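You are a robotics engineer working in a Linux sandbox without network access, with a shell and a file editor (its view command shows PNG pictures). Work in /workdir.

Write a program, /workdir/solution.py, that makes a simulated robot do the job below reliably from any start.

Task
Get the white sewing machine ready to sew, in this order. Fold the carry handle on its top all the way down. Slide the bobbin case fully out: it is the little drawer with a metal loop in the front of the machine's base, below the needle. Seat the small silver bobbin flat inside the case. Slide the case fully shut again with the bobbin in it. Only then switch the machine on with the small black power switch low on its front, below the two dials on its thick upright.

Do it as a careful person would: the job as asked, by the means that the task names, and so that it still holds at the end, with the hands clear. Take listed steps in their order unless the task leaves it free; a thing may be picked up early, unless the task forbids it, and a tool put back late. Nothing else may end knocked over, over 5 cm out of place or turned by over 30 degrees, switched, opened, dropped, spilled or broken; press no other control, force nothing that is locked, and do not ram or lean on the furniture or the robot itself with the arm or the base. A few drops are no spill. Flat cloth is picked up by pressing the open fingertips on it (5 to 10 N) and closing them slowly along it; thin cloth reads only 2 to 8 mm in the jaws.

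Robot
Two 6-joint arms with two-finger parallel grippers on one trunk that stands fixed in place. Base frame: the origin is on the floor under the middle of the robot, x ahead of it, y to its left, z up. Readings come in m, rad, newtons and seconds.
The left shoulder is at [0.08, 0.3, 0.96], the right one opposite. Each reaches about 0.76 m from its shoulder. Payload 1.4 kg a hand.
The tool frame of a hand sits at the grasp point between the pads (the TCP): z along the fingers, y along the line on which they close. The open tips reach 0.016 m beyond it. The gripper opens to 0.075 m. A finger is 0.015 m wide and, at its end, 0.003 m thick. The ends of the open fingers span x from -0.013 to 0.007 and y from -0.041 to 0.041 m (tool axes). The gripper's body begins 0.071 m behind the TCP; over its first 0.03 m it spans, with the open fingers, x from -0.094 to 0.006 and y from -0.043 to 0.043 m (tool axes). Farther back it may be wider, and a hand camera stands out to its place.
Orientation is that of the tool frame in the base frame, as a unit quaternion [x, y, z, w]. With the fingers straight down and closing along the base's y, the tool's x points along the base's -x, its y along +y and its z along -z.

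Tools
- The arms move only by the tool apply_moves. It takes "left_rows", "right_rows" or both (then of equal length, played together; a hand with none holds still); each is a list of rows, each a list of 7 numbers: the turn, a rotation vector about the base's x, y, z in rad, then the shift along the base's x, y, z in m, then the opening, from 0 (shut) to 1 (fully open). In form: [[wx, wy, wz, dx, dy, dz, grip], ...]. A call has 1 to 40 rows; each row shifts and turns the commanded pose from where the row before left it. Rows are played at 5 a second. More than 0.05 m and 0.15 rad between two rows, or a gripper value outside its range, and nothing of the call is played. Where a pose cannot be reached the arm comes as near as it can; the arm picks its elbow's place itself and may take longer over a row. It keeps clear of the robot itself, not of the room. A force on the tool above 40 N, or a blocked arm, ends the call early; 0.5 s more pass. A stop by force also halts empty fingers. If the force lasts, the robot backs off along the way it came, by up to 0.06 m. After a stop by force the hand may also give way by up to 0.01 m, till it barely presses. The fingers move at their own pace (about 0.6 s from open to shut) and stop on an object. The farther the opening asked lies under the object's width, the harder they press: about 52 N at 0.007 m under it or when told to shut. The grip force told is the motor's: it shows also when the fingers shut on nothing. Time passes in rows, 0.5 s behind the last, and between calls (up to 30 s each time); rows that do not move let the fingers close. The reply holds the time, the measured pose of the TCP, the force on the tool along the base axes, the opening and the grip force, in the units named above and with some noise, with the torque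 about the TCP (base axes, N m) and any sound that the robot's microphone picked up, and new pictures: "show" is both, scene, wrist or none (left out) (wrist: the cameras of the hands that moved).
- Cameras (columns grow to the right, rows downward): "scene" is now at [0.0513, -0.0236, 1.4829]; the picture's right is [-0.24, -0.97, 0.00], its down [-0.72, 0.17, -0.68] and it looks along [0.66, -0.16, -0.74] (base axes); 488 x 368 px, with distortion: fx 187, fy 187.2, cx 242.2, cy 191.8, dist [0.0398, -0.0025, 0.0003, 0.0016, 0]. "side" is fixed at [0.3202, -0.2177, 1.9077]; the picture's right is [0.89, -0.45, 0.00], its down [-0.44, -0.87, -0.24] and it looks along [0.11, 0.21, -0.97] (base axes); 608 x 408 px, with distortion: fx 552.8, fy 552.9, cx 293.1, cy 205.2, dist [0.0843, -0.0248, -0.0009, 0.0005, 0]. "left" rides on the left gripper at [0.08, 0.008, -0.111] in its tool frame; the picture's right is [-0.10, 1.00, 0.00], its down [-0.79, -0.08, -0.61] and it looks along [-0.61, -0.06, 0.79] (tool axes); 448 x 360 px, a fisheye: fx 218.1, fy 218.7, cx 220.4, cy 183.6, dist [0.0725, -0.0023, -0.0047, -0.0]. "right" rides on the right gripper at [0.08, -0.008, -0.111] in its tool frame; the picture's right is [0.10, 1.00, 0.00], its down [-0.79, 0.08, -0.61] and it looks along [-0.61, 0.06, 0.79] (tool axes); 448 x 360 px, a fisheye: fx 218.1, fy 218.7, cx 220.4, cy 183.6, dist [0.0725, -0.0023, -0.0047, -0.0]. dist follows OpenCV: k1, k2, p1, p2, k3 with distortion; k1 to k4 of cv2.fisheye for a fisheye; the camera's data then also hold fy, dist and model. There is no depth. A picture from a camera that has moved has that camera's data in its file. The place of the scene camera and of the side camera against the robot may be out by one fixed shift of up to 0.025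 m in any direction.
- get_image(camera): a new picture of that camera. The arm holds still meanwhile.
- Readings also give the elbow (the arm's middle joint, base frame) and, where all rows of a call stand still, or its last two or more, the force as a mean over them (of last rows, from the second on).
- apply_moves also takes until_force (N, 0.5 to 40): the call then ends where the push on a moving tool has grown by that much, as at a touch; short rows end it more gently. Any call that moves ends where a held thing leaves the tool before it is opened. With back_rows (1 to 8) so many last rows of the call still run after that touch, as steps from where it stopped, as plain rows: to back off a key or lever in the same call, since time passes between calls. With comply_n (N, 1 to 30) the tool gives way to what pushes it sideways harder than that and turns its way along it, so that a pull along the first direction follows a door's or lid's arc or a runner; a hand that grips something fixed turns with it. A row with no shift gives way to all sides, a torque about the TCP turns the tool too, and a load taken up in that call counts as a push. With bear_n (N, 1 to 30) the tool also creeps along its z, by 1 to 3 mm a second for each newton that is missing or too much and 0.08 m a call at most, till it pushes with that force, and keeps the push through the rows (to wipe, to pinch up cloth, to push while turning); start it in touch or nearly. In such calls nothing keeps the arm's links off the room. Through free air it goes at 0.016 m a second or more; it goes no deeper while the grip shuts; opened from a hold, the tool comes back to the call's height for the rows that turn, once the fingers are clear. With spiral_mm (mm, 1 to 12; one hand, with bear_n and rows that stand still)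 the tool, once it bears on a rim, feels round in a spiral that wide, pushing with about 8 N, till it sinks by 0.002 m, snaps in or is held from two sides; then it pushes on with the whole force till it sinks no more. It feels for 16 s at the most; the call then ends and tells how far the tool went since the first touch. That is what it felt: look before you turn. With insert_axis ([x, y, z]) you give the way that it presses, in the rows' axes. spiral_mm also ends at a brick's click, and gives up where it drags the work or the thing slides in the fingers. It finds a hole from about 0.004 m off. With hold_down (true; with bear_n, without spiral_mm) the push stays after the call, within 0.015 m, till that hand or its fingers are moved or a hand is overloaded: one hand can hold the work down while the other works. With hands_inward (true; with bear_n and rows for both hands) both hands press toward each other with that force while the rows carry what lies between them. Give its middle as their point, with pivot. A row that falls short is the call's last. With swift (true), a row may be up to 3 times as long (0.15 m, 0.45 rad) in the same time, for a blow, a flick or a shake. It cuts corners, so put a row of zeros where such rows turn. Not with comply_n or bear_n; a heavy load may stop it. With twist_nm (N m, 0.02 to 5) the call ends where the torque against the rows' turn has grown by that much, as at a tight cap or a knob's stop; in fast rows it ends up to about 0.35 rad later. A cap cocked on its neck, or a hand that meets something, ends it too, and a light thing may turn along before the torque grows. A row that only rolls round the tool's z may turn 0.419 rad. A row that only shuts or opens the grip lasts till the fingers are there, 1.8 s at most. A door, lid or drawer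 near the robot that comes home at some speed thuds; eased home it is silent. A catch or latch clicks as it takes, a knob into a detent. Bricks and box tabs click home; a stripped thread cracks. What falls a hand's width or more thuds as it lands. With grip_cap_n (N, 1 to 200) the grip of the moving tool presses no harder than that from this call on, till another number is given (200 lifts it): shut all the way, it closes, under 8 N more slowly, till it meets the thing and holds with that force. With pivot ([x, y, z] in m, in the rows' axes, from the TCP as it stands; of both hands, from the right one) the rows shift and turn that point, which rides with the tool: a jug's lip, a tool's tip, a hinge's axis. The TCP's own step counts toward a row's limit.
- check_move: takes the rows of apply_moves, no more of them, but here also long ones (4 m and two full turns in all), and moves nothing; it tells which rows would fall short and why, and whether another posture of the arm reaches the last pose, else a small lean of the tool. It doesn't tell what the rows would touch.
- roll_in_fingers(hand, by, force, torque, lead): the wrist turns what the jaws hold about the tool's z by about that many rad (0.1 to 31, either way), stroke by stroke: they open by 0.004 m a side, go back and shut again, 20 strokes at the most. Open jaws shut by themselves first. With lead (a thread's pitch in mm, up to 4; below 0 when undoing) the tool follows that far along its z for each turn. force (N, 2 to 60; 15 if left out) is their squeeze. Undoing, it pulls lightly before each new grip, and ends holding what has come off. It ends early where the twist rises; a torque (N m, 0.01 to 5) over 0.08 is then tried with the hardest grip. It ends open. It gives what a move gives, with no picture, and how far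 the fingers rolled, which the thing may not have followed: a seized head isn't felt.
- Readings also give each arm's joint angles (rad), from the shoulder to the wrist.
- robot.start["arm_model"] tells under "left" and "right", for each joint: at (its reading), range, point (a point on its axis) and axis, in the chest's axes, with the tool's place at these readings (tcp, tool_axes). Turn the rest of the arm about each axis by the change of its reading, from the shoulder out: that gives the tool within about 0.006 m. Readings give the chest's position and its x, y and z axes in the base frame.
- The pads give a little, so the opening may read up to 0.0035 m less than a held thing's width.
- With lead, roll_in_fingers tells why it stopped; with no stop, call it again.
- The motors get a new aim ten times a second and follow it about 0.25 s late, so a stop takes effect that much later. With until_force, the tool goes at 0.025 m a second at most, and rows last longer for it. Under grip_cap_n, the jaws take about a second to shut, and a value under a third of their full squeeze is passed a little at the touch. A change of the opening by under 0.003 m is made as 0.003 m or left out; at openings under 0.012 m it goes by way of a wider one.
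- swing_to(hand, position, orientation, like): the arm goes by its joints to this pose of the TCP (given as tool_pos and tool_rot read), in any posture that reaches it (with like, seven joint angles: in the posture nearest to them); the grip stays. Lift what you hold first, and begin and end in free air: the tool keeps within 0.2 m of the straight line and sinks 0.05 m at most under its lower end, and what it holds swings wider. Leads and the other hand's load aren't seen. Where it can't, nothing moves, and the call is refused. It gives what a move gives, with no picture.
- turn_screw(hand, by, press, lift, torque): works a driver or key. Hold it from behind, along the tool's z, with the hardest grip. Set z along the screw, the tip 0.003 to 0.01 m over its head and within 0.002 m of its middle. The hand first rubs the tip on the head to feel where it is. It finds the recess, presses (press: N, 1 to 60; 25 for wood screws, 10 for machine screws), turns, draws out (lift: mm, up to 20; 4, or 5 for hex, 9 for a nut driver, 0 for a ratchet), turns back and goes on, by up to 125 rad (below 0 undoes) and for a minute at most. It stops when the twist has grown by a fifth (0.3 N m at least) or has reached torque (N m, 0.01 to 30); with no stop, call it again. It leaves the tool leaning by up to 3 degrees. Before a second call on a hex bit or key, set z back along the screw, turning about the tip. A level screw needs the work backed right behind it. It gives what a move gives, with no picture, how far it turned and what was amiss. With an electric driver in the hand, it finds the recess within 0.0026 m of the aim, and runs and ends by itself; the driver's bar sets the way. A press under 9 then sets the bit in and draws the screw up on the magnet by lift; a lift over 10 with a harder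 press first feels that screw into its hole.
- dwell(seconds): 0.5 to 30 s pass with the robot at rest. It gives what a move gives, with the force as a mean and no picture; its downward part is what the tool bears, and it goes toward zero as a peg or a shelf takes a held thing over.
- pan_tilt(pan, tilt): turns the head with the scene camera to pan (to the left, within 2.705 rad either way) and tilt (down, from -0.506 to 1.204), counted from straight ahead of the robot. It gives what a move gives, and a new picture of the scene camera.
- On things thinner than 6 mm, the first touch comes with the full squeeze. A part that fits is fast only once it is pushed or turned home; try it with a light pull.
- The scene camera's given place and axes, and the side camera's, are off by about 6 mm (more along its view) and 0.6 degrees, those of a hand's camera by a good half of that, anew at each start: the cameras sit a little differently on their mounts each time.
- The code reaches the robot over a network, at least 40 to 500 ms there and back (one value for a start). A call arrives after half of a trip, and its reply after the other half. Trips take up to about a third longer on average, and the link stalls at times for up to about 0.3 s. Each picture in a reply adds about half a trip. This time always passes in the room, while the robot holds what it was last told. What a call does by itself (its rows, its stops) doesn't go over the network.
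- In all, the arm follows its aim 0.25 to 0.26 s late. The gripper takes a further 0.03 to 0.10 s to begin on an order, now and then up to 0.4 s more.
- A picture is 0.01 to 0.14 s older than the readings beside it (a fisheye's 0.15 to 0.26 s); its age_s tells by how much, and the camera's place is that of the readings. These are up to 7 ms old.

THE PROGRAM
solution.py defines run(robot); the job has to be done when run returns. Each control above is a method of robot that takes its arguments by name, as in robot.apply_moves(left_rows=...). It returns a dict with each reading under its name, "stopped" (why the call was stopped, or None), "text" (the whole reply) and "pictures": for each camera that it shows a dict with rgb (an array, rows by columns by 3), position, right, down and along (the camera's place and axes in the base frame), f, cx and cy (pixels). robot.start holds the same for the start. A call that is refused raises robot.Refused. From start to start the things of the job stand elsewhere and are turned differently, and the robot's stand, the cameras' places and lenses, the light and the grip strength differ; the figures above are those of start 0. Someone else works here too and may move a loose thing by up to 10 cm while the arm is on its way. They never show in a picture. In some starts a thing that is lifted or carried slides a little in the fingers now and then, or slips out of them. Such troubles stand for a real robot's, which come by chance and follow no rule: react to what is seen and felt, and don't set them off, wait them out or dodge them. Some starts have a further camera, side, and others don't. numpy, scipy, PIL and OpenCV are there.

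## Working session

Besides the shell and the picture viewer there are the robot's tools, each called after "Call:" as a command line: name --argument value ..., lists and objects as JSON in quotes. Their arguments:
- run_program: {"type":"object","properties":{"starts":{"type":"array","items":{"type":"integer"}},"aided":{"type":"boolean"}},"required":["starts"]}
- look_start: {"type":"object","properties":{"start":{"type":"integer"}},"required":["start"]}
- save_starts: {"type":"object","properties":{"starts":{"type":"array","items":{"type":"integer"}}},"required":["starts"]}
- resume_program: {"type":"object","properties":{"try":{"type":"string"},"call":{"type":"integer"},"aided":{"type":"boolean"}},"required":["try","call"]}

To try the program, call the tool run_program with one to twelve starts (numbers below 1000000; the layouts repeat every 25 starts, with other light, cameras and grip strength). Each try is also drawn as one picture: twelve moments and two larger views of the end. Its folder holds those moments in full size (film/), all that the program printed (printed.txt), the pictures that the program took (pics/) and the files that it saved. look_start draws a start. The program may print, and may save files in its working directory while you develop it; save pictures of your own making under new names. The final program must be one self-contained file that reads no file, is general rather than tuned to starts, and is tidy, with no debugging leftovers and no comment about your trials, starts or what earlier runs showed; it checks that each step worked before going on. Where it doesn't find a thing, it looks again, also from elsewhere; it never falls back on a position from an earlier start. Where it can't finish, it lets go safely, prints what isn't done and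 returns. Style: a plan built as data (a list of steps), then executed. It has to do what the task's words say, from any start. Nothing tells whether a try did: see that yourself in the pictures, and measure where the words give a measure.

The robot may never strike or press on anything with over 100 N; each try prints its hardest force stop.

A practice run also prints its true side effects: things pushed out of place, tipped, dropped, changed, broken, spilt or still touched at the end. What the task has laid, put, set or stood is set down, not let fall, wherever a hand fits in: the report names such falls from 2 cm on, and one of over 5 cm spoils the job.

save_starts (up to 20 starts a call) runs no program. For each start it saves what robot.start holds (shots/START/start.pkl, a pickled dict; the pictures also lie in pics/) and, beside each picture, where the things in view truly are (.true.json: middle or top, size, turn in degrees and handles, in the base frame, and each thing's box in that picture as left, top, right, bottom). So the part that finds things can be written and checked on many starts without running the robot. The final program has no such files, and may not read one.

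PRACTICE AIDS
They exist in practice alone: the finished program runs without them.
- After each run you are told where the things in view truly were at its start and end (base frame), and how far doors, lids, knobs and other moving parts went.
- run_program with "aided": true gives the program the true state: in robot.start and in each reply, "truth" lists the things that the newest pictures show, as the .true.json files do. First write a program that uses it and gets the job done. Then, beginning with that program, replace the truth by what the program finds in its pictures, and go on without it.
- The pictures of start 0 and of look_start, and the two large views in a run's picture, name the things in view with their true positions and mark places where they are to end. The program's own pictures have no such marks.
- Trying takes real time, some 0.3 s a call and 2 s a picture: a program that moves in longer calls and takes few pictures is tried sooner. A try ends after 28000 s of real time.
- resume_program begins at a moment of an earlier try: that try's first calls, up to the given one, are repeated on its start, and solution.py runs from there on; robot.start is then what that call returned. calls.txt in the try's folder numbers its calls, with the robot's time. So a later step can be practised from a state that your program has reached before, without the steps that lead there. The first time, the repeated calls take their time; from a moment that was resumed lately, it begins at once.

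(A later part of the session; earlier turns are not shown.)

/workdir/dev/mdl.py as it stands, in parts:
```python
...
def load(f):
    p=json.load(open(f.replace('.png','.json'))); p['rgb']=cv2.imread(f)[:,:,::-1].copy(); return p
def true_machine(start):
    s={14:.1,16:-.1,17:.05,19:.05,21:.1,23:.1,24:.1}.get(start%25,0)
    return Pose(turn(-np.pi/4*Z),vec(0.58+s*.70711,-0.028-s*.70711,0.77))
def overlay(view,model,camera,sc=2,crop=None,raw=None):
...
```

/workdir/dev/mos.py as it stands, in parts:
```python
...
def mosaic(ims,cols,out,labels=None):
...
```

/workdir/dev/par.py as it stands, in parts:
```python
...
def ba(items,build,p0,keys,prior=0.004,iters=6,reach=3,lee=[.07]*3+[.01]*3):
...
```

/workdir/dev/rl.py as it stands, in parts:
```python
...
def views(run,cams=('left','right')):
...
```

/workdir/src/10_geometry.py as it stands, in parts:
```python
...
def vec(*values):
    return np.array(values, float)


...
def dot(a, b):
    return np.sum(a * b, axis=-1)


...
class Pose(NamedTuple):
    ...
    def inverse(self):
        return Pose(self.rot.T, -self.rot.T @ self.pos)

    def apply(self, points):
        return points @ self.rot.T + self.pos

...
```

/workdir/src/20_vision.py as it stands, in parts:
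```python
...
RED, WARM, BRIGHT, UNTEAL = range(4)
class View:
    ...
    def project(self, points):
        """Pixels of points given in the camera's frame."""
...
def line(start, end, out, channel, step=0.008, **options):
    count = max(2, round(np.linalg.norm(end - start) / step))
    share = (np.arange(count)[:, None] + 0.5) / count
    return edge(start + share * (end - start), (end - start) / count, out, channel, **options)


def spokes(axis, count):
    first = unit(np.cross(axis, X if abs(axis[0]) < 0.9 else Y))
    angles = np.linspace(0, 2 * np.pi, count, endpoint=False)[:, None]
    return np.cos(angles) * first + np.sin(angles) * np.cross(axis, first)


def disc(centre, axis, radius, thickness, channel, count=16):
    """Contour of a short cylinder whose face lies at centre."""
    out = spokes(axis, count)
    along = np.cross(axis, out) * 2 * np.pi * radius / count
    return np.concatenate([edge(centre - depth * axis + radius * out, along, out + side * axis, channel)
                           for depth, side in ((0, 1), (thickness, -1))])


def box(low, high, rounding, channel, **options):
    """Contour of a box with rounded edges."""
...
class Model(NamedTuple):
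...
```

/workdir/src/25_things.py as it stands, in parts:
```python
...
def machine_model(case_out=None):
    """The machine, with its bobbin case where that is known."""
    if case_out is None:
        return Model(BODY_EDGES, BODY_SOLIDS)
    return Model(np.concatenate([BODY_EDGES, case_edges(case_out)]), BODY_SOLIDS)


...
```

View /workdir/dev/a.png

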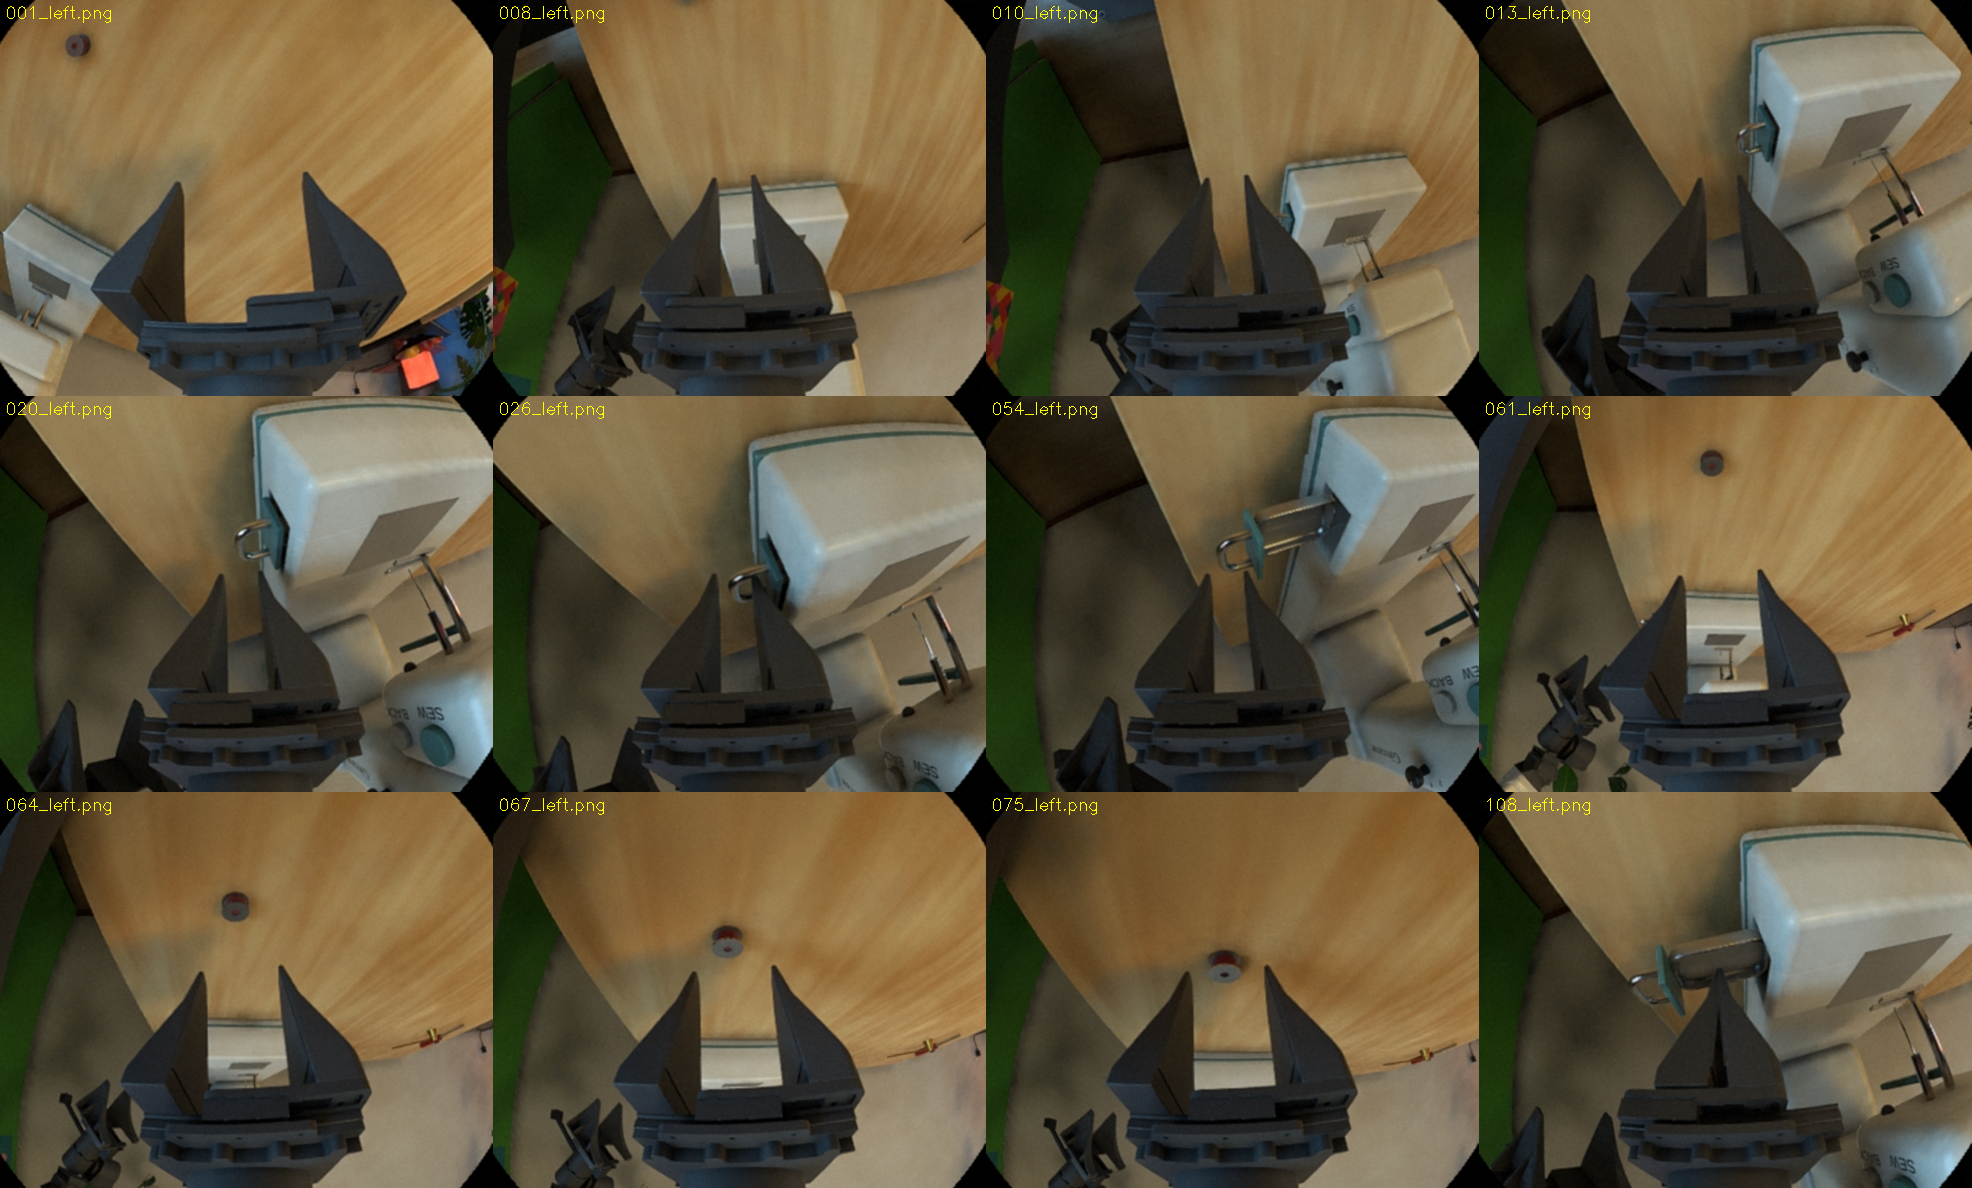

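```bash
cd /workdir/dev; cat par.py; cat t4.py; python3 - <<'E'
from rl import *
import collections
D=collections.defaultdict(list)
for s in range(40):
    M=true_machine(s)
    for f in glob.glob(f'/workdir/shots/{s}/pics/*.true.json'):
        for t in json.load(open(f))['things']:
            for k in('centre','pivot','top'):
                if k in t and t['name']!='bobbin': D[t['name'],k].append(M.inverse().apply(vec(*t[k])))
            if 'handles' in t: D[t['name'],'h'].append(M.inverse().apply(vec(*t['handles'][0])))
for k,v in D.items(): print(k,(np.unique(np.round(v,5),axis=0).mean(0)*1000).round(1))
E
```

```text
from mdl import *
P0=dict(bx=.2,by=.085,bz=.07,bz0=.002,br=.005,ux0=.07,ux1=.2,uy=.065,uz=.28,ur=.015,ax0=-.18,ay=.05,az0=.19,az1=.293,ar=.015,hx0=-.18,hx1=-.09,hy=.05,hz=.15,hr=.012,
 s0=.012,s1=.017,sp=.0005,d1y=-.083,d1r=.0125,d2y=-.083,d2r=.018,d3y=-.068,d3r=.0115,dt=.006,ky=-.055,kr=.011,fx=.023,fz0=.03,fz1=.056,fy=-.089)
def machine(p,out=0.0):
    class o: pass
    o.__dict__; q=type('q',(),p)
    B=[(vec(-q.bx,-q.by,q.bz0),vec(q.bx,q.by,q.bz),q.br),(vec(q.ux0,-q.uy,0.066),vec(q.ux1,q.uy,q.uz),q.ur),(vec(q.ax0,-q.ay,q.az0),vec(.09,q.ay,q.az1),q.ar),(vec(q.hx0,-q.hy,q.hz),vec(q.hx1,q.hy,.215),q.hr)]
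    E=[box(lo,hi,r,WARM,step=0.008 if i==0 else 0.012,weight=0.5) for i,(lo,hi,r) in enumerate(B)]
    for z,s in((q.s0,-1),(q.s1,1)):
        E.append(line(vec(-.192,-q.by-q.sp,z),vec(.192,-q.by-q.sp,z),s*Z,RED,face=-Y))
        E.append(line(vec(-q.bx-q.sp,-.078,z),vec(-q.bx-q.sp,.078,z),s*Z,RED,face=-X))
    E+=[disc(vec(.135,q.d1y,.15),-Y,q.d1r,q.dt,BRIGHT),disc(vec(.135,q.d2y,.225),-Y,q.d2r,q.dt,BRIGHT),disc(vec(-.06,q.d3y,.25),-Y,q.d3r,q.dt,BRIGHT),disc(vec(-.15,q.ky,.185),-Y,q.kr,.003,RED)]
    E.append(box(vec(-.135-q.fx,q.fy-out,q.fz0),vec(-.135+q.fx,q.fy+.003-out,q.fz1),0.0,UNTEAL,step=0.004))
    return Model(np.concatenate(E),np.array([[lo+0.3*r,hi-0.3*r] for lo,hi,r in B]))

F0=dict(i0=.0155,i1=.0155,i2=.0142,i3=.0088,i4=.0008,i5=-.0112,t0=.003,t1=.0048,t2=.0066,t3=.0079,t4=.0138,t5=.0197,e=.0155)
def fingers(p,w=0.075):
    q=type('q',(),p);E=[]
    for s in(-1,1):
        inner=[vec(x,s*w/2,z) for x,z in zip((.004,-.003,-.0063,-.011,-.0182,-.0256),(q.i0,q.i1,q.i2,q.i3,q.i4,q.i5))]
        outer=[vec(.006,s*(w/2+t),z) for t,z in zip((q.t0,q.t1,q.t2,q.t3,q.t4,q.t5),(.012,.002,-.009,-.0135,-.027,-.042))]
        E+=[line(a,b,-s*Y,RED,step=.003,face=X) for a,b in zip(inner,inner[1:])]+[line(a,b,s*Y,RED,step=.003,face=X) for a,b in zip(outer,outer[1:])]
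        E.append(line(vec(.005,s*(w/2+.0008),q.e),vec(.005,s*(w/2+.0022),q.e),Z,RED,face=X,weight=6))
    return Model(np.concatenate(E))
def cover_hand(v,mount,w):
    inv=mount.inverse()
    for s in(-1,1):
        for pts in ([(.006,0,.016),(-.006,0,.016),(.006,.003,.016),(.006,.008,-.014),(.006,0,-.014),(-.028,0,-.014),(-.028,.008,-.014)],[(.006,.008,-.014),(.006,0,-.014),(-.028,0,-.014),(.008,.025,-.055),(.008,0,-.055),(-.07,0,-.075),(.008,.022,-.075),(.008,0,-.075)]):
            P=np.array(pts); P[:,1]=s*(P[:,1]+w/2); v.cover(inv.apply(P))
    v.cover(inv.apply(np.array([(x,y,z) for x in(.008,-.09) for y in(-.045,0,.045) for z in(-.068,-.12,-.2)])))
def shots(runs,cams=('left','right')):
    out=[]
    for run in runs:
        run=glob.glob(f'/workdir/runs/{run}_*')[0]; st=int(run.split('start')[1]); L=pickle.load(open(run+'/log.pkl','rb')); last=None;k=0
        if run[14:17] in('003','004'): L=[('',pickle.load(open(f'/workdir/shots/{st}/start.pkl','rb')))]+L
        for tag,r in L:
            if 'left_tool_pos' in r: last=r
            for c,p in r['pictures'].items():
                if c in cams and last is not None:
                    T=Pose(Rotation.from_quat(last[c+'_tool_rot']).as_matrix(),vec(*last[c+'_tool_pos']))
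                    out.append(dict(start=st,run=run,cam=c,pic=p,tool=T,w=last[c+'_width'],q=last[c+'_joint angles'],truth=r.get('truth'),tag=tag,k=k));k+=1
    return out
def ba(items,build,p0,keys,prior=0.004,iters=6,reach=3,lee=[.07]*3+[.01]*3):
    "items: dicts with view, guess, cam (current), about, arg"
    p=dict(p0)
    for it in range(iters):
        H=np.eye(len(keys))/prior**2; g=-np.array([p[k]-p0[k] for k in keys])/prior**2; sh=[]
        for I in items:
            arg=I.get('arg',()); m=build(p,*arg); v=I['view']
            f=fit_camera(v,m,I['camera'],lee if 'lee' not in I else I['lee'],I['about'],reaches=(reach,reach)); I['camera']=cam=f.camera; sh.append(f.share); I['share']=f.share
            ed=m.edges.copy(); ed['length']=m.edges['length']+np.arange(len(ed))*1e-12
            e,P,px,n=visible_edges(v,Model(ed,m.solids),cam)
            if len(e)<10: continue
            idx=np.rint((e['length'][:,None]-m.edges['length'][None])/1e-12)==np.arange(len(ed))[None]; idx=idx.argmax(1)
            off,cl=match_edges(v,e,px,n,reach); w=e['weight']*cl/(1+(off/1.0)**2)
            Jc=np.stack([dot(v.project(cam.nudged(d,I['about']).inverse().apply(P))-px,n) for d in 1e-5*np.eye(6)],1)/1e-5
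            side=(P-e['at'])/np.maximum(e['round'],1e-9)[:,None]; Jp=[]
            for k in keys:
                m2=cache(build,p,k,arg)
                if len(m2.edges)!=len(ed): Jp.append(np.zeros(len(e)));continue
                e2=m2.edges[idx]; Jp.append(dot(v.project(cam.inverse().apply(e2['at']+side*e2['round'][:,None]))-px,n)/1e-7)
            Jp=np.array(Jp).T
            A=Jc.T@(w[:,None]*Jc)+np.diag(np.array(I.get('lee',lee))**-2.); B=Jc.T@(w[:,None]*Jp)
            H+=Jp.T@(w[:,None]*Jp)-B.T@np.linalg.solve(A,B); g+=Jp.T@(w*off)-B.T@np.linalg.solve(A,Jc.T@(w*off))
        d=np.linalg.solve(H,g)
        for k,x in zip(keys,d): p[k]+=x
        _c.clear()
    print('share',np.mean(sh).round(3)); sd=np.sqrt(np.diag(np.linalg.inv(H)))
    print(' '.join(f'{k}={p[k]*1000:.1f}({s*1000:.1f})' for k,s in zip(keys,sd)))
    return p
_c={}
def cache(build,p,k,arg):
    if (k,arg) not in _c:
        q=dict(p);q[k]+=1e-7;_c[k,arg]=build(q,*arg)
    return _c[k,arg]
F1={k:v/1000 for k,v in dict(i0=15.4,i1=15.5,i2=14.3,i3=8.8,i4=0.6,i5=-11.2,t0=2.8,t1=4.6,t2=6.5,t3=7.7,t4=13.5,t5=19.7,e=15.9).items()}
def calib(S):
    best=None
    for s in S:
        if s['w']<0.05: continue
        v=View(s['pic']); g=s['tool'].inverse()@v.pose; m=fingers(F1,s['w'])
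        f=max([fit_camera(v,m,g,[.004]*3+[.003]*3,g.pos,start=[0,0,0,*w]) for w in [np.zeros(3)]+[k*.004*a for a in np.eye(3) for k in(-1,1)]],key=lambda f:f.support)
        if best is None or f.support>best.support: best=f
    return best.camera
def prep(runs,p,cams=('left','right'),out=lambda s:0.0,verbose=True):
    items=[]
    for run in runs:
        for cam in cams:
            S=shots([run],[cam])
            if not S: continue
            mount=calib(S[:4]); M=true_machine(S[0]['start']); tw=None
            for s in S:
                v=View(s['pic']); cover_hand(v,mount,s['w']); T=M.inverse()@s['tool']; g=T@mount; m=machine(p,out(s))
                starts=[np.zeros(6)]+[np.r_[k*.05*a,0,0,0] for a in np.eye(3) for k in(-1,1)]+([tw] if tw is not None else [])
                f=max([fit_camera(v,m,g,[.06]*3+[.006]*3,T.pos,start=w) for w in starts],key=lambda f:f.support)
                s.update(view=v,guess=g,camera=f.camera,about=T.pos,T=T,mount=mount,arg=(out(s),),share=f.share)
                if f.share>0.5 or tw is None: tw=np.r_[turn_between(g.rot,f.camera.rot),(f.camera@mount.inverse()).pos-T.pos]
                items.append(s)
    return items
def report(items):
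    for I in items:
        Tt=I['camera']@I['mount'].inverse();T=I['T'];w=np.degrees(turn_between(T.rot,Tt.rot))
        print(I['start'],I['cam'][0],I['k'],'%.2f'%I['share'],'at',T.pos.round(3),'dp',((Tt.pos-T.pos)*1000).round(1),'dR',w.round(1),'tool',(T.rot.T@w).round(1))
from rl import *
V=views('005'); pickle.dump(V,open('v5.pkl','wb')) if 0 else None
print([(I['k'],round(I['share'],2)) for I in V])
ims=[]
for k in(32,53,56,63,65,69):
    I=[I for I in V if I['k']==k][0]; o=I['case']
    loop=[(-.135+x,y-o,.043) for x,y in[(-.017,-.089),(-.017,-.105),(-.012,-.1096),(.012,-.1096),(.017,-.105),(.017,-.089)]]
    rect=lambda hx,y0,y1,z:[(-.135+x,y-o,z) for x,y in[(-hx,y0),(hx,y0),(hx,y1),(-hx,y1),(-hx,y0)]]
    fr=[(-.135+x,-.0894-o,z) for x,z in[(-.023,.03),(.023,.03),(.023,.054),(-.023,.054),(-.023,.03)]]
    ims.append(draw(I,[(loop,(0,0,255)),(rect(.018,-.0827,-.0287,.033),(0,255,0)),(rect(.019,-.0837,-.0277,.041),(255,0,255)),(fr,(0,255,255))],(-.135,-.075-o,.04),62))
mosaic(ims,3,'/workdir/dev/a.png')
('sewing machine carry handle', 'centre') [ -4.7   9.5 325. ]
('sewing machine carry handle', 'pivot') [  0.2   9.5 294. ]
('sewing machine carry handle', 'h') [  0.2   9.5 335. ]
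('bobbin case', 'centre') [-134.8  -68.2   36. ]
('bobbin case', 'h') [-134.8 -110.    43. ]
('sewing machine bobbin case', 'top') [-135.   -55.3   33. ]
('sewing machine power', 'centre') [155.1 -71.8  95. ]
('sewing machine power', 'h') [155.3 -73.4  95. ]
('sewing machine length dial', 'centre') [135.1 -77.6 150. ]
('sewing machine length dial', 'pivot') [135.1 -65.2 150. ]
('sewing machine length dial', 'h') [135.1 -80.8 150. ]
('presser foot lever', 'centre') [-111.     4.1  128. ]
('presser foot lever', 'h') [-69.8   5.7 139. ]
('sewing machine start key', 'centre') [-150.   -52.3  185. ]
('sewing machine start key', 'h') [-150.   -55.2  185. ]
('sewing machine stitch dial', 'centre') [135.1 -78.  225. ]
('sewing machine stitch dial', 'pivot') [135.1 -65.2 225. ]
('sewing machine stitch dial', 'h') [135.1 -80.8 225. ]
('sewing machine reverse key', 'centre') [-115.   -52.3  185. ]
('sewing machine reverse key', 'h') [-114.9  -55.3  185. ]
('sewing machine tension dial', 'centre') [-59.9 -62.6 250. ]
('sewing machine tension dial', 'pivot') [-59.9 -50.6 250. ]
('sewing machine tension dial', 'h') [-60.1 -65.6 250. ]
('sewing machine', 'centre') [  0.2  -0.4 146. ]
('sewing machine plug', 'centre') [309.2 -70.4 110. ]
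('sewing machine handwheel', 'centre') [216.6  -0.4 225. ]
('sewing machine handwheel', 'pivot') [200.2  -0.2 225. ]
('sewing machine handwheel', 'h') [220.3  -0.2 225. ]
('sewing machine cord', 'centre') [271.8 -17.3  19. ]
('thread spool', 'centre') [110.2  34.6 320. ]
```

```bash
cd /workdir/dev; cat > t6.py <<'E'
from rl import *
V=views('009'); 
def rect(I,o,u,v,nu,nv,res=0.0002):
    a,b=np.meshgrid(np.arange(nu)*res,np.arange(nv)*res); P=vec(*o)+a[...,None]*u+b[...,None]*v
    px=I['view'].project(I['camera'].inverse().apply(P)).astype(np.float32)
    im=cv2.remap(I['pic']['rgb'][:,:,::-1],px[...,0],px[...,1],cv2.INTER_CUBIC); im=(255*(im/255.)**0.6).astype(np.uint8)
    for k in range(0,nu,50): cv2.line(im,(k,0),(k,8),(0,255,0))
    for k in range(0,nv,50): cv2.line(im,(0,k),(8,k),(0,255,0))
    return im
K={(I['cam'][0],I['k']):I for I in V}; print(list(K))
ims=[overlay(K[k]['view'],machine_model(K[k]['case']),K[k]['camera'],1.5) for k in(('l',13),('l',19),('l',48),('r',6),('r',146),('r',165))]
mosaic(ims,3,'a.png')
ims=[rect(K['l',13],(-.19,.05,.07),X,-Y,500,500),rect(K['l',19],(-.19,.05,.07),X,-Y,500,500),rect(K['r',6],(-.19,-.085,.08),X,-Z,500,400),rect(K['r',146],(.12,-.065,.12),X,-Z,400,300),rect(K['r',165],(.12,-.065,.12),X,-Z,400,300),rect(K['l',48],(-.19,-.085,.08),X,-Z,500,400)]
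mosaic(ims,3,'b.png')
E
python3 t6.py
```

```text
[('l', 1), ('l', 2), ('l', 8), ('l', 10), ('l', 13), ('l', 17), ('l', 19), ('l', 24), ('l', 44), ('l', 48), ('l', 50), ('l', 54), ('l', 57), ('l', 60), ('l', 67), ('l', 69), ('l', 71), ('l', 74), ('l', 84), ('l', 89), ('l', 95), ('l', 99), ('l', 103), ('l', 107), ('l', 114), ('l', 119), ('l', 135), ('l', 139), ('l', 141), ('r', 1), ('r', 5), ('r', 6), ('r', 26), ('r', 90), ('r', 96), ('r', 100), ('r', 121), ('r', 144), ('r', 146), ('r', 150), ('r', 162), ('r', 165), ('r', 167)]
```

View /workdir/dev/a.png

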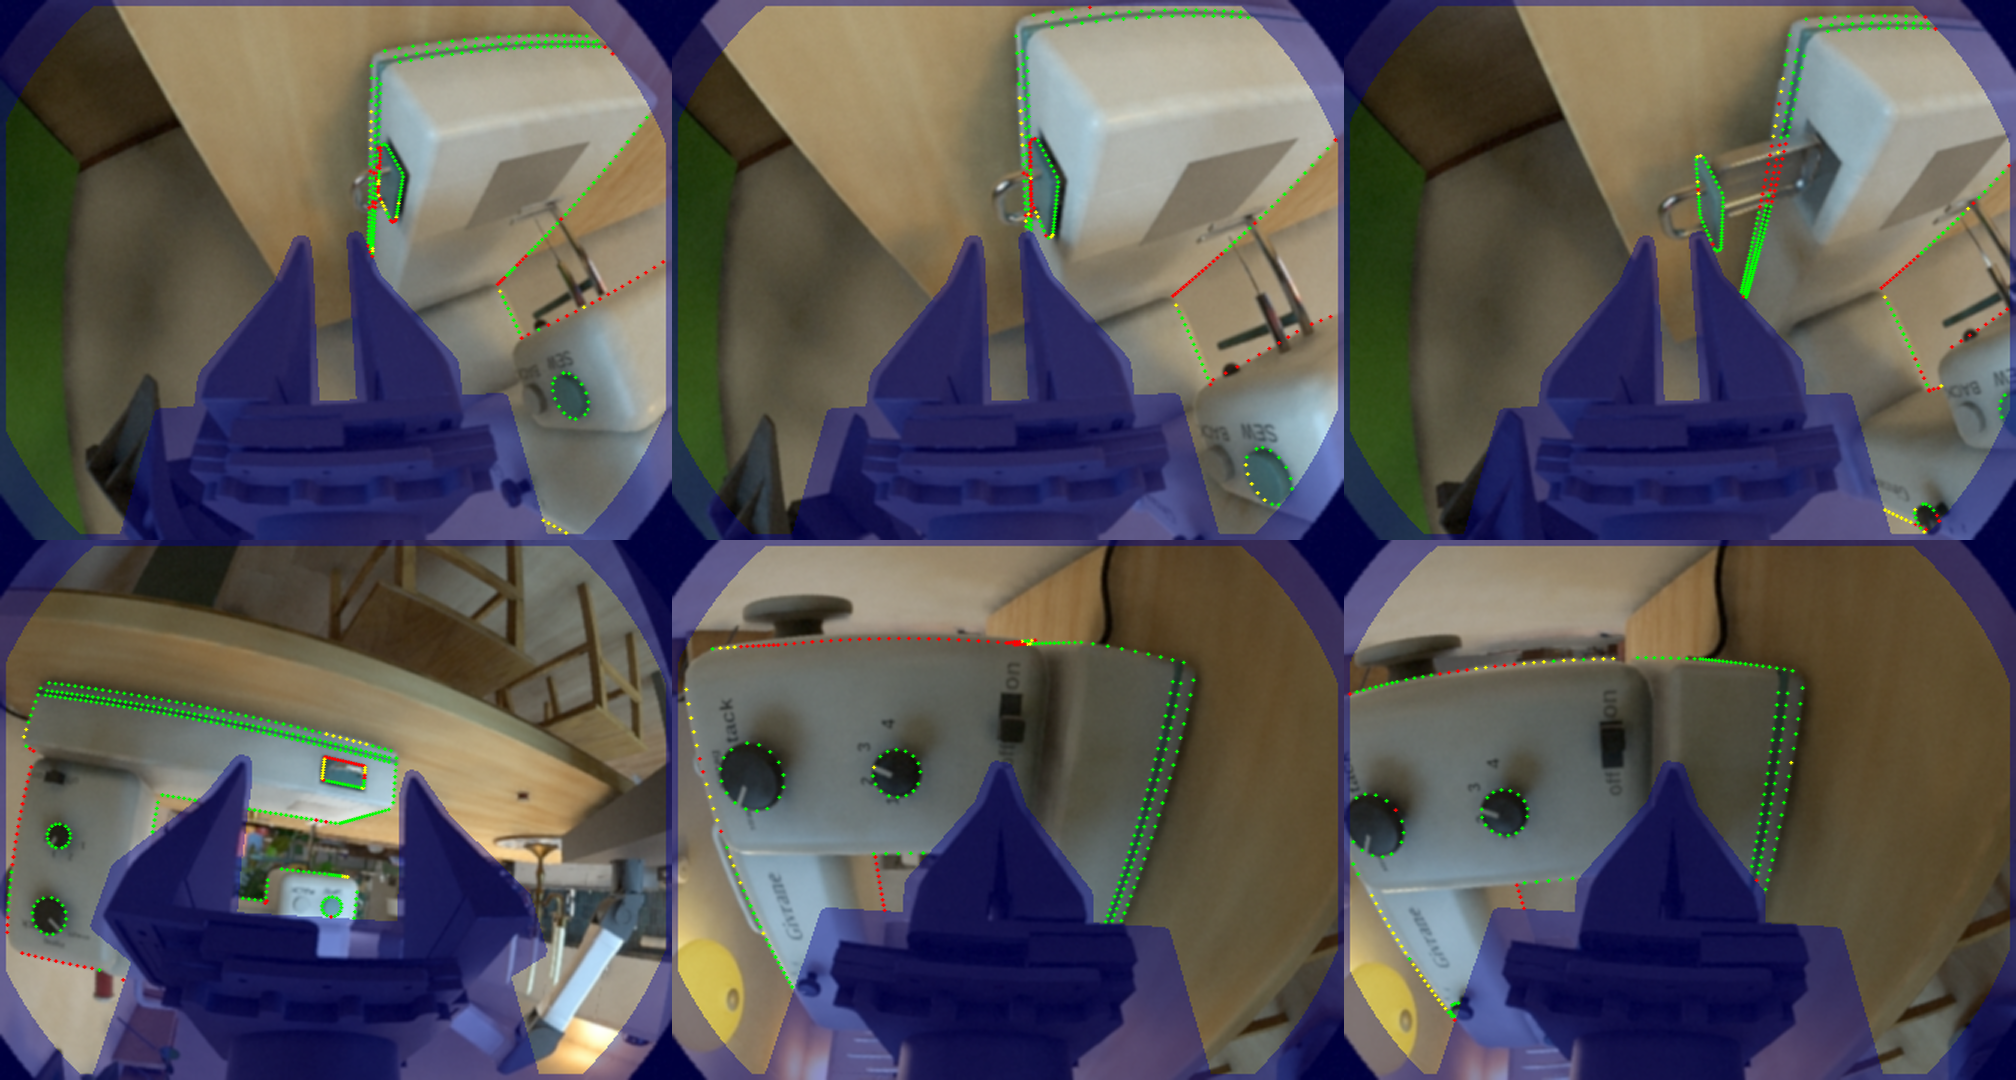

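View /workdir/dev/b.png

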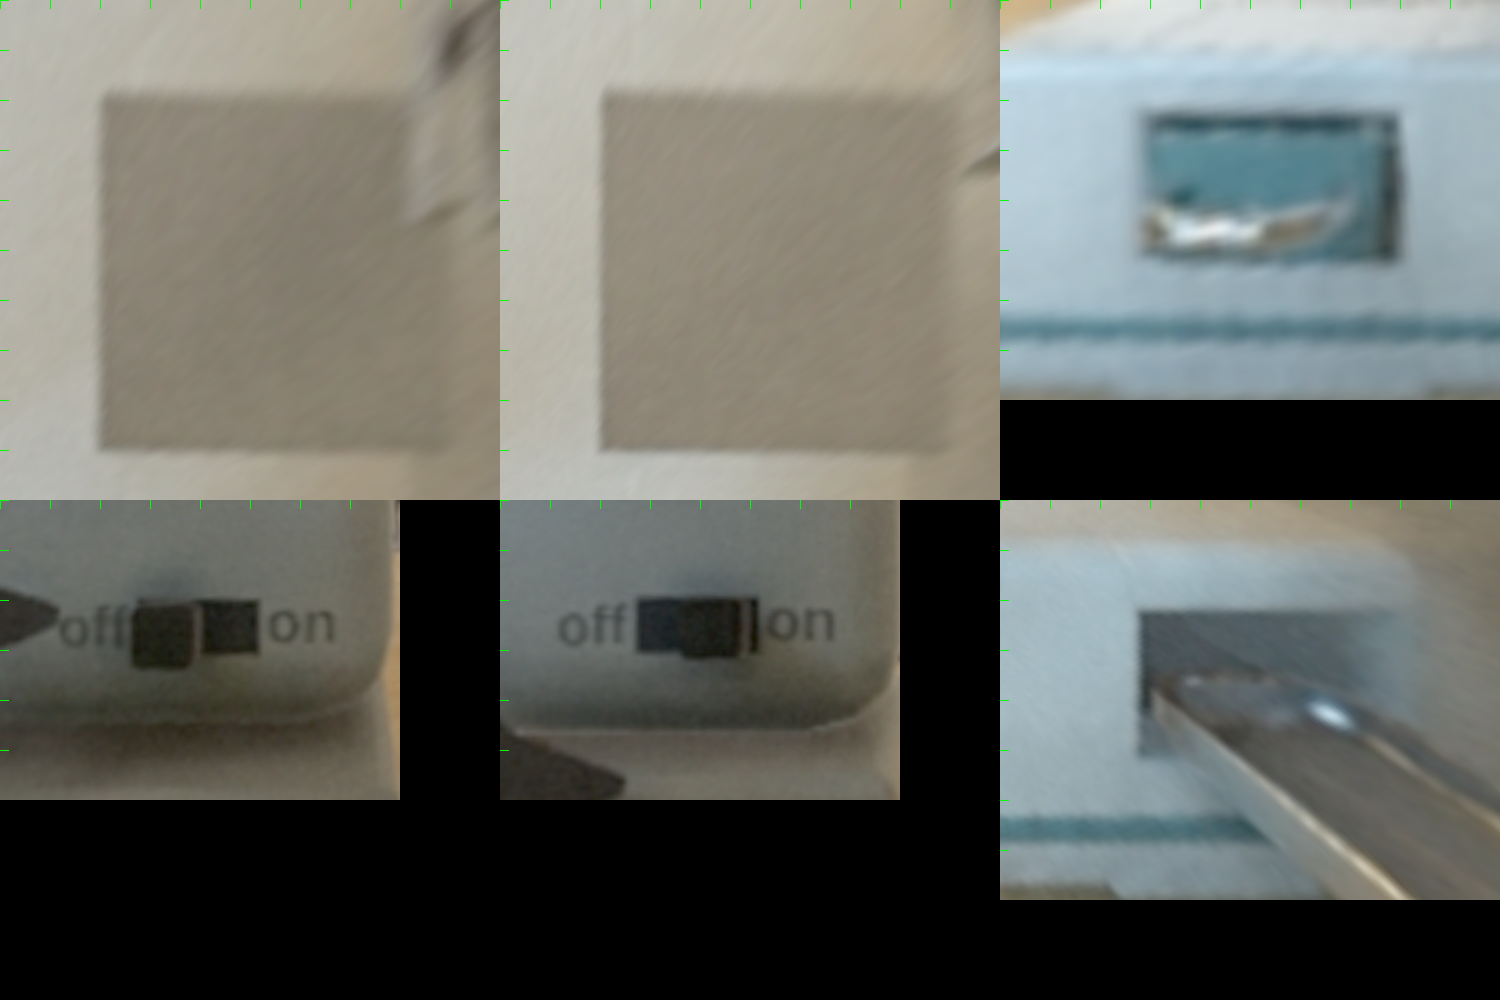

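```bash
cd /workdir/dev; python3 - <<'E'
s=open('../src/20_vision.py').read()
s=s.replace('''def spokes(''','''def panel(low, high, face, channel, **options):
    """Outline of a dark rectangle that lies on a surface."""
    parts = []
    for along, across in itertools.permutations(np.eye(3)[face == 0]):
        length, width = dot(high - low, along) * along, dot(high - low, across) * across
        parts += [line(start, start + length, out, channel, face=face, **options)
                  for start, out in ((low, -across), (low + width, across))]
    return np.concatenate(parts)


def spokes(''')
open('../src/20_vision.py','w').write(s)
E
cat > ba2.py <<'E'
from rl import *
Q0={k:v/1000 for k,v in dict(bx=200,by=85,bz=70,bz0=1,br=4,ux0=70,ux1=200,uy=65,uz=279,ur=16,ax0=-185,ay=50,az0=194,az1=292,ar=18,hx0=-185,hx1=-90,hy=50,hz=150,hr=13,
 s0=11.3,s1=16.7,d1y=-84.5,d1r=11,d2y=-85,d2r=17,d3y=-69,d3r=10.3,dt=5,ky=-54.5,kr=11,fx=23,fz0=30,fz1=54,fy=-89.4,ft=3,nx0=-170,nx1=-100,ny0=-40,ny1=31,nz=70.3,ox=26,oz0=29,oz1=58,px0=147.5,px1=172,pz0=89.5,pz1=100).items()}
def machine2(p,out=0.0):
    q=type('q',(),p)
    B=[(vec(-q.bx,-q.by,q.bz0),vec(q.bx,q.by,q.bz),q.br),(vec(q.ux0,-q.uy,0.066),vec(q.ux1,q.uy,q.uz),q.ur),(vec(q.ax0,-q.ay,q.az0),vec(.09,q.ay,q.az1),q.ar),(vec(q.hx0,-q.hy,q.hz),vec(q.hx1,q.hy,.215),q.hr)]
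    E=[box(lo,hi,r,WARM,step=0.008,weight=0.5) for lo,hi,r in B]
    for z,s in((q.s0,-1),(q.s1,1)):
        E.append(line(vec(-.192,-q.by,z),vec(.192,-q.by,z),s*Z,RED,.006,face=-Y)); E.append(line(vec(-q.bx,-.078,z),vec(-q.bx,.078,z),s*Z,RED,.006,face=-X))
    E+=[disc(vec(.135,q.d1y,.15),-Y,q.d1r,q.dt,BRIGHT),disc(vec(.135,q.d2y,.225),-Y,q.d2r,q.dt,BRIGHT),disc(vec(-.06,q.d3y,.25),-Y,q.d3r,q.dt,BRIGHT),disc(vec(-.15,q.ky,.185),-Y,q.kr,.003,RED)]
    E.append(box(vec(-.135-q.fx,q.fy-out,q.fz0),vec(-.135+q.fx,q.fy+q.ft-out,q.fz1),0.0,UNTEAL,step=0.0033))
    E.append(panel(vec(q.nx0,q.ny0,q.nz),vec(q.nx1,q.ny1,q.nz),Z,BRIGHT,step=.0052))
    E.append(panel(vec(-.135-q.ox,-q.by,q.oz0),vec(-.135+q.ox,-q.by,q.oz1),-Y,BRIGHT,step=.0042))
    E.append(panel(vec(q.px0,-.0655,q.pz0),vec(q.px1,-.0655,q.pz1),-Y,BRIGHT,step=.0035))
    return Model(np.concatenate(E),np.array([[lo+0.3*r,hi-0.3*r] for lo,hi,r in B]))
if __name__=='__main__':
    V=[I for r in('005','008','009') for I in views(r) if I['support']>45 and I['share']>0.55]; print(len(V))
    for I in V: I['arg']=(round(I['case'],4),)
    keys=[k for k in Q0 if k not in('bx','by','dt','uy')]
    p=ba(V,machine2,Q0,keys,prior=0.002,iters=4); pickle.dump(p,open('p2.pkl','wb'))
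    for I in V:
        T=I['camera']@I['mount'].inverse(); print(I['start'],I['cam'][0],I['k'],'%.2f'%I['share'],(T.pos*1000).round(1),((T.pos-(I['fit'].camera@I['mount'].inverse()).pos)*1000).round(1),I['w'])
E
time python3 ba2.py
```

```text
88
share 0.742
bz=69.7(0.1) bz0=1.3(0.2) br=3.3(0.2) ux0=69.2(0.3) ux1=200.8(0.1) uz=280.7(0.4) ur=20.4(0.6) ax0=-185.3(0.4) ay=48.9(0.9) az0=195.0(0.3) az1=290.3(0.4) ar=19.6(1.5) hx0=-184.9(0.4) hx1=-90.9(0.4) hy=50.9(0.5) hz=150.3(0.2) hr=13.2(0.8) s0=11.7(0.1) s1=17.0(0.1) d1y=-83.0(0.2) d1r=11.3(0.0) d2y=-83.4(0.2) d2r=17.1(0.1) d3y=-68.5(0.2) d3r=10.2(0.1) ky=-54.8(0.1) kr=11.3(0.0) fx=22.4(0.1) fz0=29.1(0.2) fz1=54.1(0.1) fy=-89.7(0.1) ft=3.6(0.1) nx0=-170.1(0.1) nx1=-99.8(0.2) ny0=-40.6(0.1) ny1=30.9(0.2) nz=70.1(0.1) ox=27.5(0.1) oz0=28.0(0.2) oz1=58.4(0.1) px0=147.4(0.2) px1=172.1(0.1) pz0=89.0(0.1) pz1=100.1(0.1)
2 l 1 0.84 [-366.9  100.5  122.7] [-1.3 -0.5  0.7] 0.0751
2 l 2 0.84 [-367.1  100.3  122.7] [-1.4 -0.7  0.6] 0.0751
2 l 7 0.66 [-198.5 -150.   107.4] [0.4 0.  0.3] 0.0751
2 l 10 0.69 [-140.5 -114.7   85.4] [ 0.3 -0.1 -0.1] 0.0204
2 l 12 0.72 [-139.2 -114.6   82.8] [ 0.2 -0.  -0.1] 0.0204
2 l 14 0.72 [-139.  -115.    82.5] [ 0.3 -0.   0.1] 0.0204
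2 l 16 0.71 [-139.5 -115.    79.5] [ 0.2 -0.   0. ] 0.0204
2 l 18 0.71 [-142.  -114.9   79.3] [ 0.2 -0.   0. ] 0.0204
2 l 20 0.69 [-133.9 -115.2   75.3] [0.4 0.1 0.1] 0.0204
2 l 22 0.71 [-138.7 -114.9   64.2] [ 0.3  0.1 -0. ] 0.0204
2 l 24 0.72 [-138.4 -113.9   64.9] [ 0.3  0.1 -0. ] 0.0204
2 l 26 0.72 [-137.9 -113.8   65.1] [ 0.3  0.1 -0.1] 0.0204
2 l 28 0.71 [-136.1 -114.9   65.5] [0.3 0.  0. ] 0.0204
2 l 30 0.69 [-131.2 -115.    60.8] [ 0.1 -0.1  0.6] 0.0204
2 l 32 0.70 [-134.1 -113.3   54.1] [-0.   0.   0.5] 0.0204
2 l 34 0.68 [-134.8 -113.8   57.3] [0.2 0.  0.2] 0.0051
2 l 37 0.68 [-134.8 -113.8   57.3] [0.3 0.1 0.1] 0.0051
2 l 39 0.69 [-134.9 -114.3   57.3] [0.1 0.  0.3] 0.0051
2 l 41 0.70 [-134.9 -117.5   57.2] [0.2 0.1 0.3] 0.0051
2 l 43 0.70 [-134.8 -127.6   57.1] [0.2 0.  0.3] 0.0051
2 l 45 0.67 [-135.1 -136.8   57.5] [0.  0.1 0.4] 0.0051
2 l 47 0.70 [-134.9 -146.5   57.4] [0.2 0.1 0.2] 0.0051
2 l 49 0.71 [-135.2 -156.5   57.7] [-0.4 -0.2  1. ] 0.0051
2 l 53 0.72 [-146.4 -164.7   84.4] [0.3 0.1 0.4] 0.0201
2 l 56 0.68 [-150.8 -109.9   82.6] [ 0.2 -0.2  0.3] 0.0401
2 l 58 0.67 [-126.7 -119.8   98.4] [ 0.1 -0.1 -0.2] 0.0401
2 r 1 0.79 [  66.9 -319.7  113.7] [ 3.6 -0.2  1.8] 0.0751
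2 r 4 0.81 [ -82.9 -302.6  146.1] [0.  0.4 1.3] 0.0751
2 r 5 0.80 [ -83.8 -303.1  145.7] [-0.5  0.5  1.1] 0.0751
2 r 35 0.64 [ -84.4 -303.9  145.8] [-0.8  0.4  1.9] 0.0751
2 r 63 0.73 [-131.8 -169.2   89.4] [-0.8 -0.9  0.8] 0.0751
2 r 65 0.74 [-131.7 -136.9   78.9] [-0.5  0.   0.4] 0.0751
2 r 67 0.75 [-136.7 -198.8  129.3] [-0.6  0.3 -0.5] 0.0751
2 r 69 0.72 [-100.6 -189.8  102.3] [-0.3 -0.1  0.4] 0.0751
21 l 1 0.85 [-468.3  104.8  116. ] [-0.5 -0.2  1.3] 0.075
21 r 1 0.77 [ -35.  -322.7  113.9] [ 2.1 -0.4  2.1] 0.075
21 r 3 0.79 [ -50.2 -302.2  135.7] [ 0.3 -0.   1. ] 0.075
21 r 4 0.81 [ -49.6 -302.1  135.8] [ 0.8 -0.3  1.3] 0.075
21 r 7 0.67 [-102.9 -192.6  295.7] [ 0.1  1.  -0.3] 0.0
21 r 9 0.59 [ -71.7 -114.1  338.1] [0.3 2.7 0.3] 0.0
21 r 38 0.65 [ -65.5 -108.9  332.6] [0.4 2.7 0.3] 0.0
21 r 40 0.70 [ -99.3 -185.3  302.3] [-0.1  1.1 -0.4] 0.0
21 r 43 0.83 [ 124.5 -184.9  121.2] [-0.4  1.   0.6] 0.0
21 r 46 0.89 [ 137.  -142.7   97.5] [0.1 0.9 0.1] 0.0
21 r 49 0.85 [ 135.9 -111.7   97.2] [ 0.2  0.9 -0. ] 0.0
21 r 52 0.85 [136.  -96.8  96.7] [ 0.1  0.8 -0.1] 0.0
21 r 58 0.81 [137.2 -82.9  99.2] [ 0.1  0.8 -0.2] 0.0
21 r 71 0.79 [ 133.6 -101.8   79.6] [ 0.3  0.9 -0.2] 0.0
21 r 73 0.84 [ 133.3 -107.2   93.8] [ 0.2  0.8 -0.1] 0.0
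21 r 75 0.86 [ 134.5 -141.3   89.1] [0.1 0.8 0. ] 0.0
21 r 77 0.86 [ 135.  -191.1   88.7] [-0.4  0.9  0.4] 0.0
21 l 1 0.85 [-468.3  104.8  116. ] [-0.5 -0.1  1.3] 0.075
21 l 2 0.85 [-468.4  104.5  115.8] [-0.3 -0.3  1.1] 0.075
21 l 8 0.95 [-335.8  -45.9  152.7] [-0.1  0.9  1.1] 0.0204
21 l 10 0.76 [-291.5 -158.8  119.3] [-0.4 -0.1  0.6] 0.0204
21 l 13 0.73 [-169.7 -139.7   98.9] [0.4 0.1 0.1] 0.0204
21 l 17 0.69 [-136.2 -121.    78.1] [0.2 0.  0.1] 0.0204
21 l 19 0.70 [-136.4 -118.2   74.4] [0.1 0.  0.1] 0.0204
21 l 24 0.72 [-138.8 -110.6   46.9] [ 0.  -0.   0.2] 0.0204
21 l 44 0.68 [-139.9 -162.2   47.3] [-0.3 -0.1  0.9] 0.007
21 l 48 0.73 [-142.2 -167.    71.7] [0.4 0.2 0.2] 0.02
21 l 50 0.76 [-277.7 -170.    98.1] [-0.2 -0.2  0.5] 0.02
21 l 74 0.75 [-173.9 -137.8  147.6] [ 0.2 -0.2  0.1] 0.0
21 l 84 0.69 [-141.2 -111.4  120. ] [ 0.1 -0.2  0.1] 0.0
21 l 89 0.69 [-141.4 -113.2   81.5] [ 0.1 -0.2 -0.1] 0.0
21 l 95 0.72 [-140.4 -112.    57.2] [ 0.1 -0.1 -0.2] 0.0
21 l 99 0.66 [-140.1 -111.3  129.6] [-0.3 -0.3  0.1] 0.027
21 l 103 0.78 [-167.3 -185.8  120.8] [0.5 0.2 0.4] 0.02
21 l 107 0.71 [-136.9 -167.6  110.7] [0.1 0.1 0.1] 0.02
21 l 114 0.72 [-139.3 -169.1   70. ] [0.2 0.1 0.4] 0.02
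21 l 119 0.67 [-137.5 -162.1   49.7] [-0.7 -0.3  1.4] 0.02
21 l 135 0.68 [-139.1 -110.7   48.7] [0.1 0.  0.1] 0.0062
21 l 139 0.67 [-143.3 -106.5  136.7] [ 0.  -0.3  0.2] 0.0201
21 l 141 0.76 [-290.  -153.9  143.3] [-0.  -0.3  0.6] 0.0201
21 r 1 0.77 [ -35.  -322.7  113.7] [ 2.1 -0.4  2.1] 0.075
21 r 5 0.82 [ -60.6 -271.2  116.8] [-0.1  0.6  0.5] 0.075
21 r 6 0.82 [ -60.7 -271.4  116.6] [-0.   0.6  0.7] 0.075
21 r 26 0.69 [ -61.  -271.8  116. ] [-0.2  0.8  0.3] 0.075
21 r 90 0.66 [ -59.9 -272.7  117.7] [0.3 0.5 1.6] 0.075
21 r 96 0.64 [ -60.  -272.7  117.3] [0.1 0.7 1.1] 0.075
21 r 100 0.69 [ -59.7 -272.8  118.1] [0.2 0.5 1.2] 0.075
21 r 121 0.64 [ -61.1 -272.5  117.3] [-0.3  1.1  1.1] 0.075
21 r 144 0.84 [ 119.8 -172.5  103.5] [-0.5  1.   0.8] 0.0
21 r 146 0.80 [ 133.5 -106.   104.8] [0.1 0.9 0. ] 0.0
21 r 150 0.76 [133.6 -83.8  98.4] [ 0.2  0.8 -0.3] 0.0
21 r 162 0.79 [151.4 -83.5  89.2] [ 0.1  0.8 -0.2] 0.0
21 r 165 0.82 [ 146.9 -105.6   73.2] [ 0.   1.  -0.3] 0.0
21 r 167 0.86 [ 145.4 -146.5   63.2] [-0.4  1.   0.1] 0.0
real	0m25.956s
user	0m34.474s
sys	0m0.559s
```

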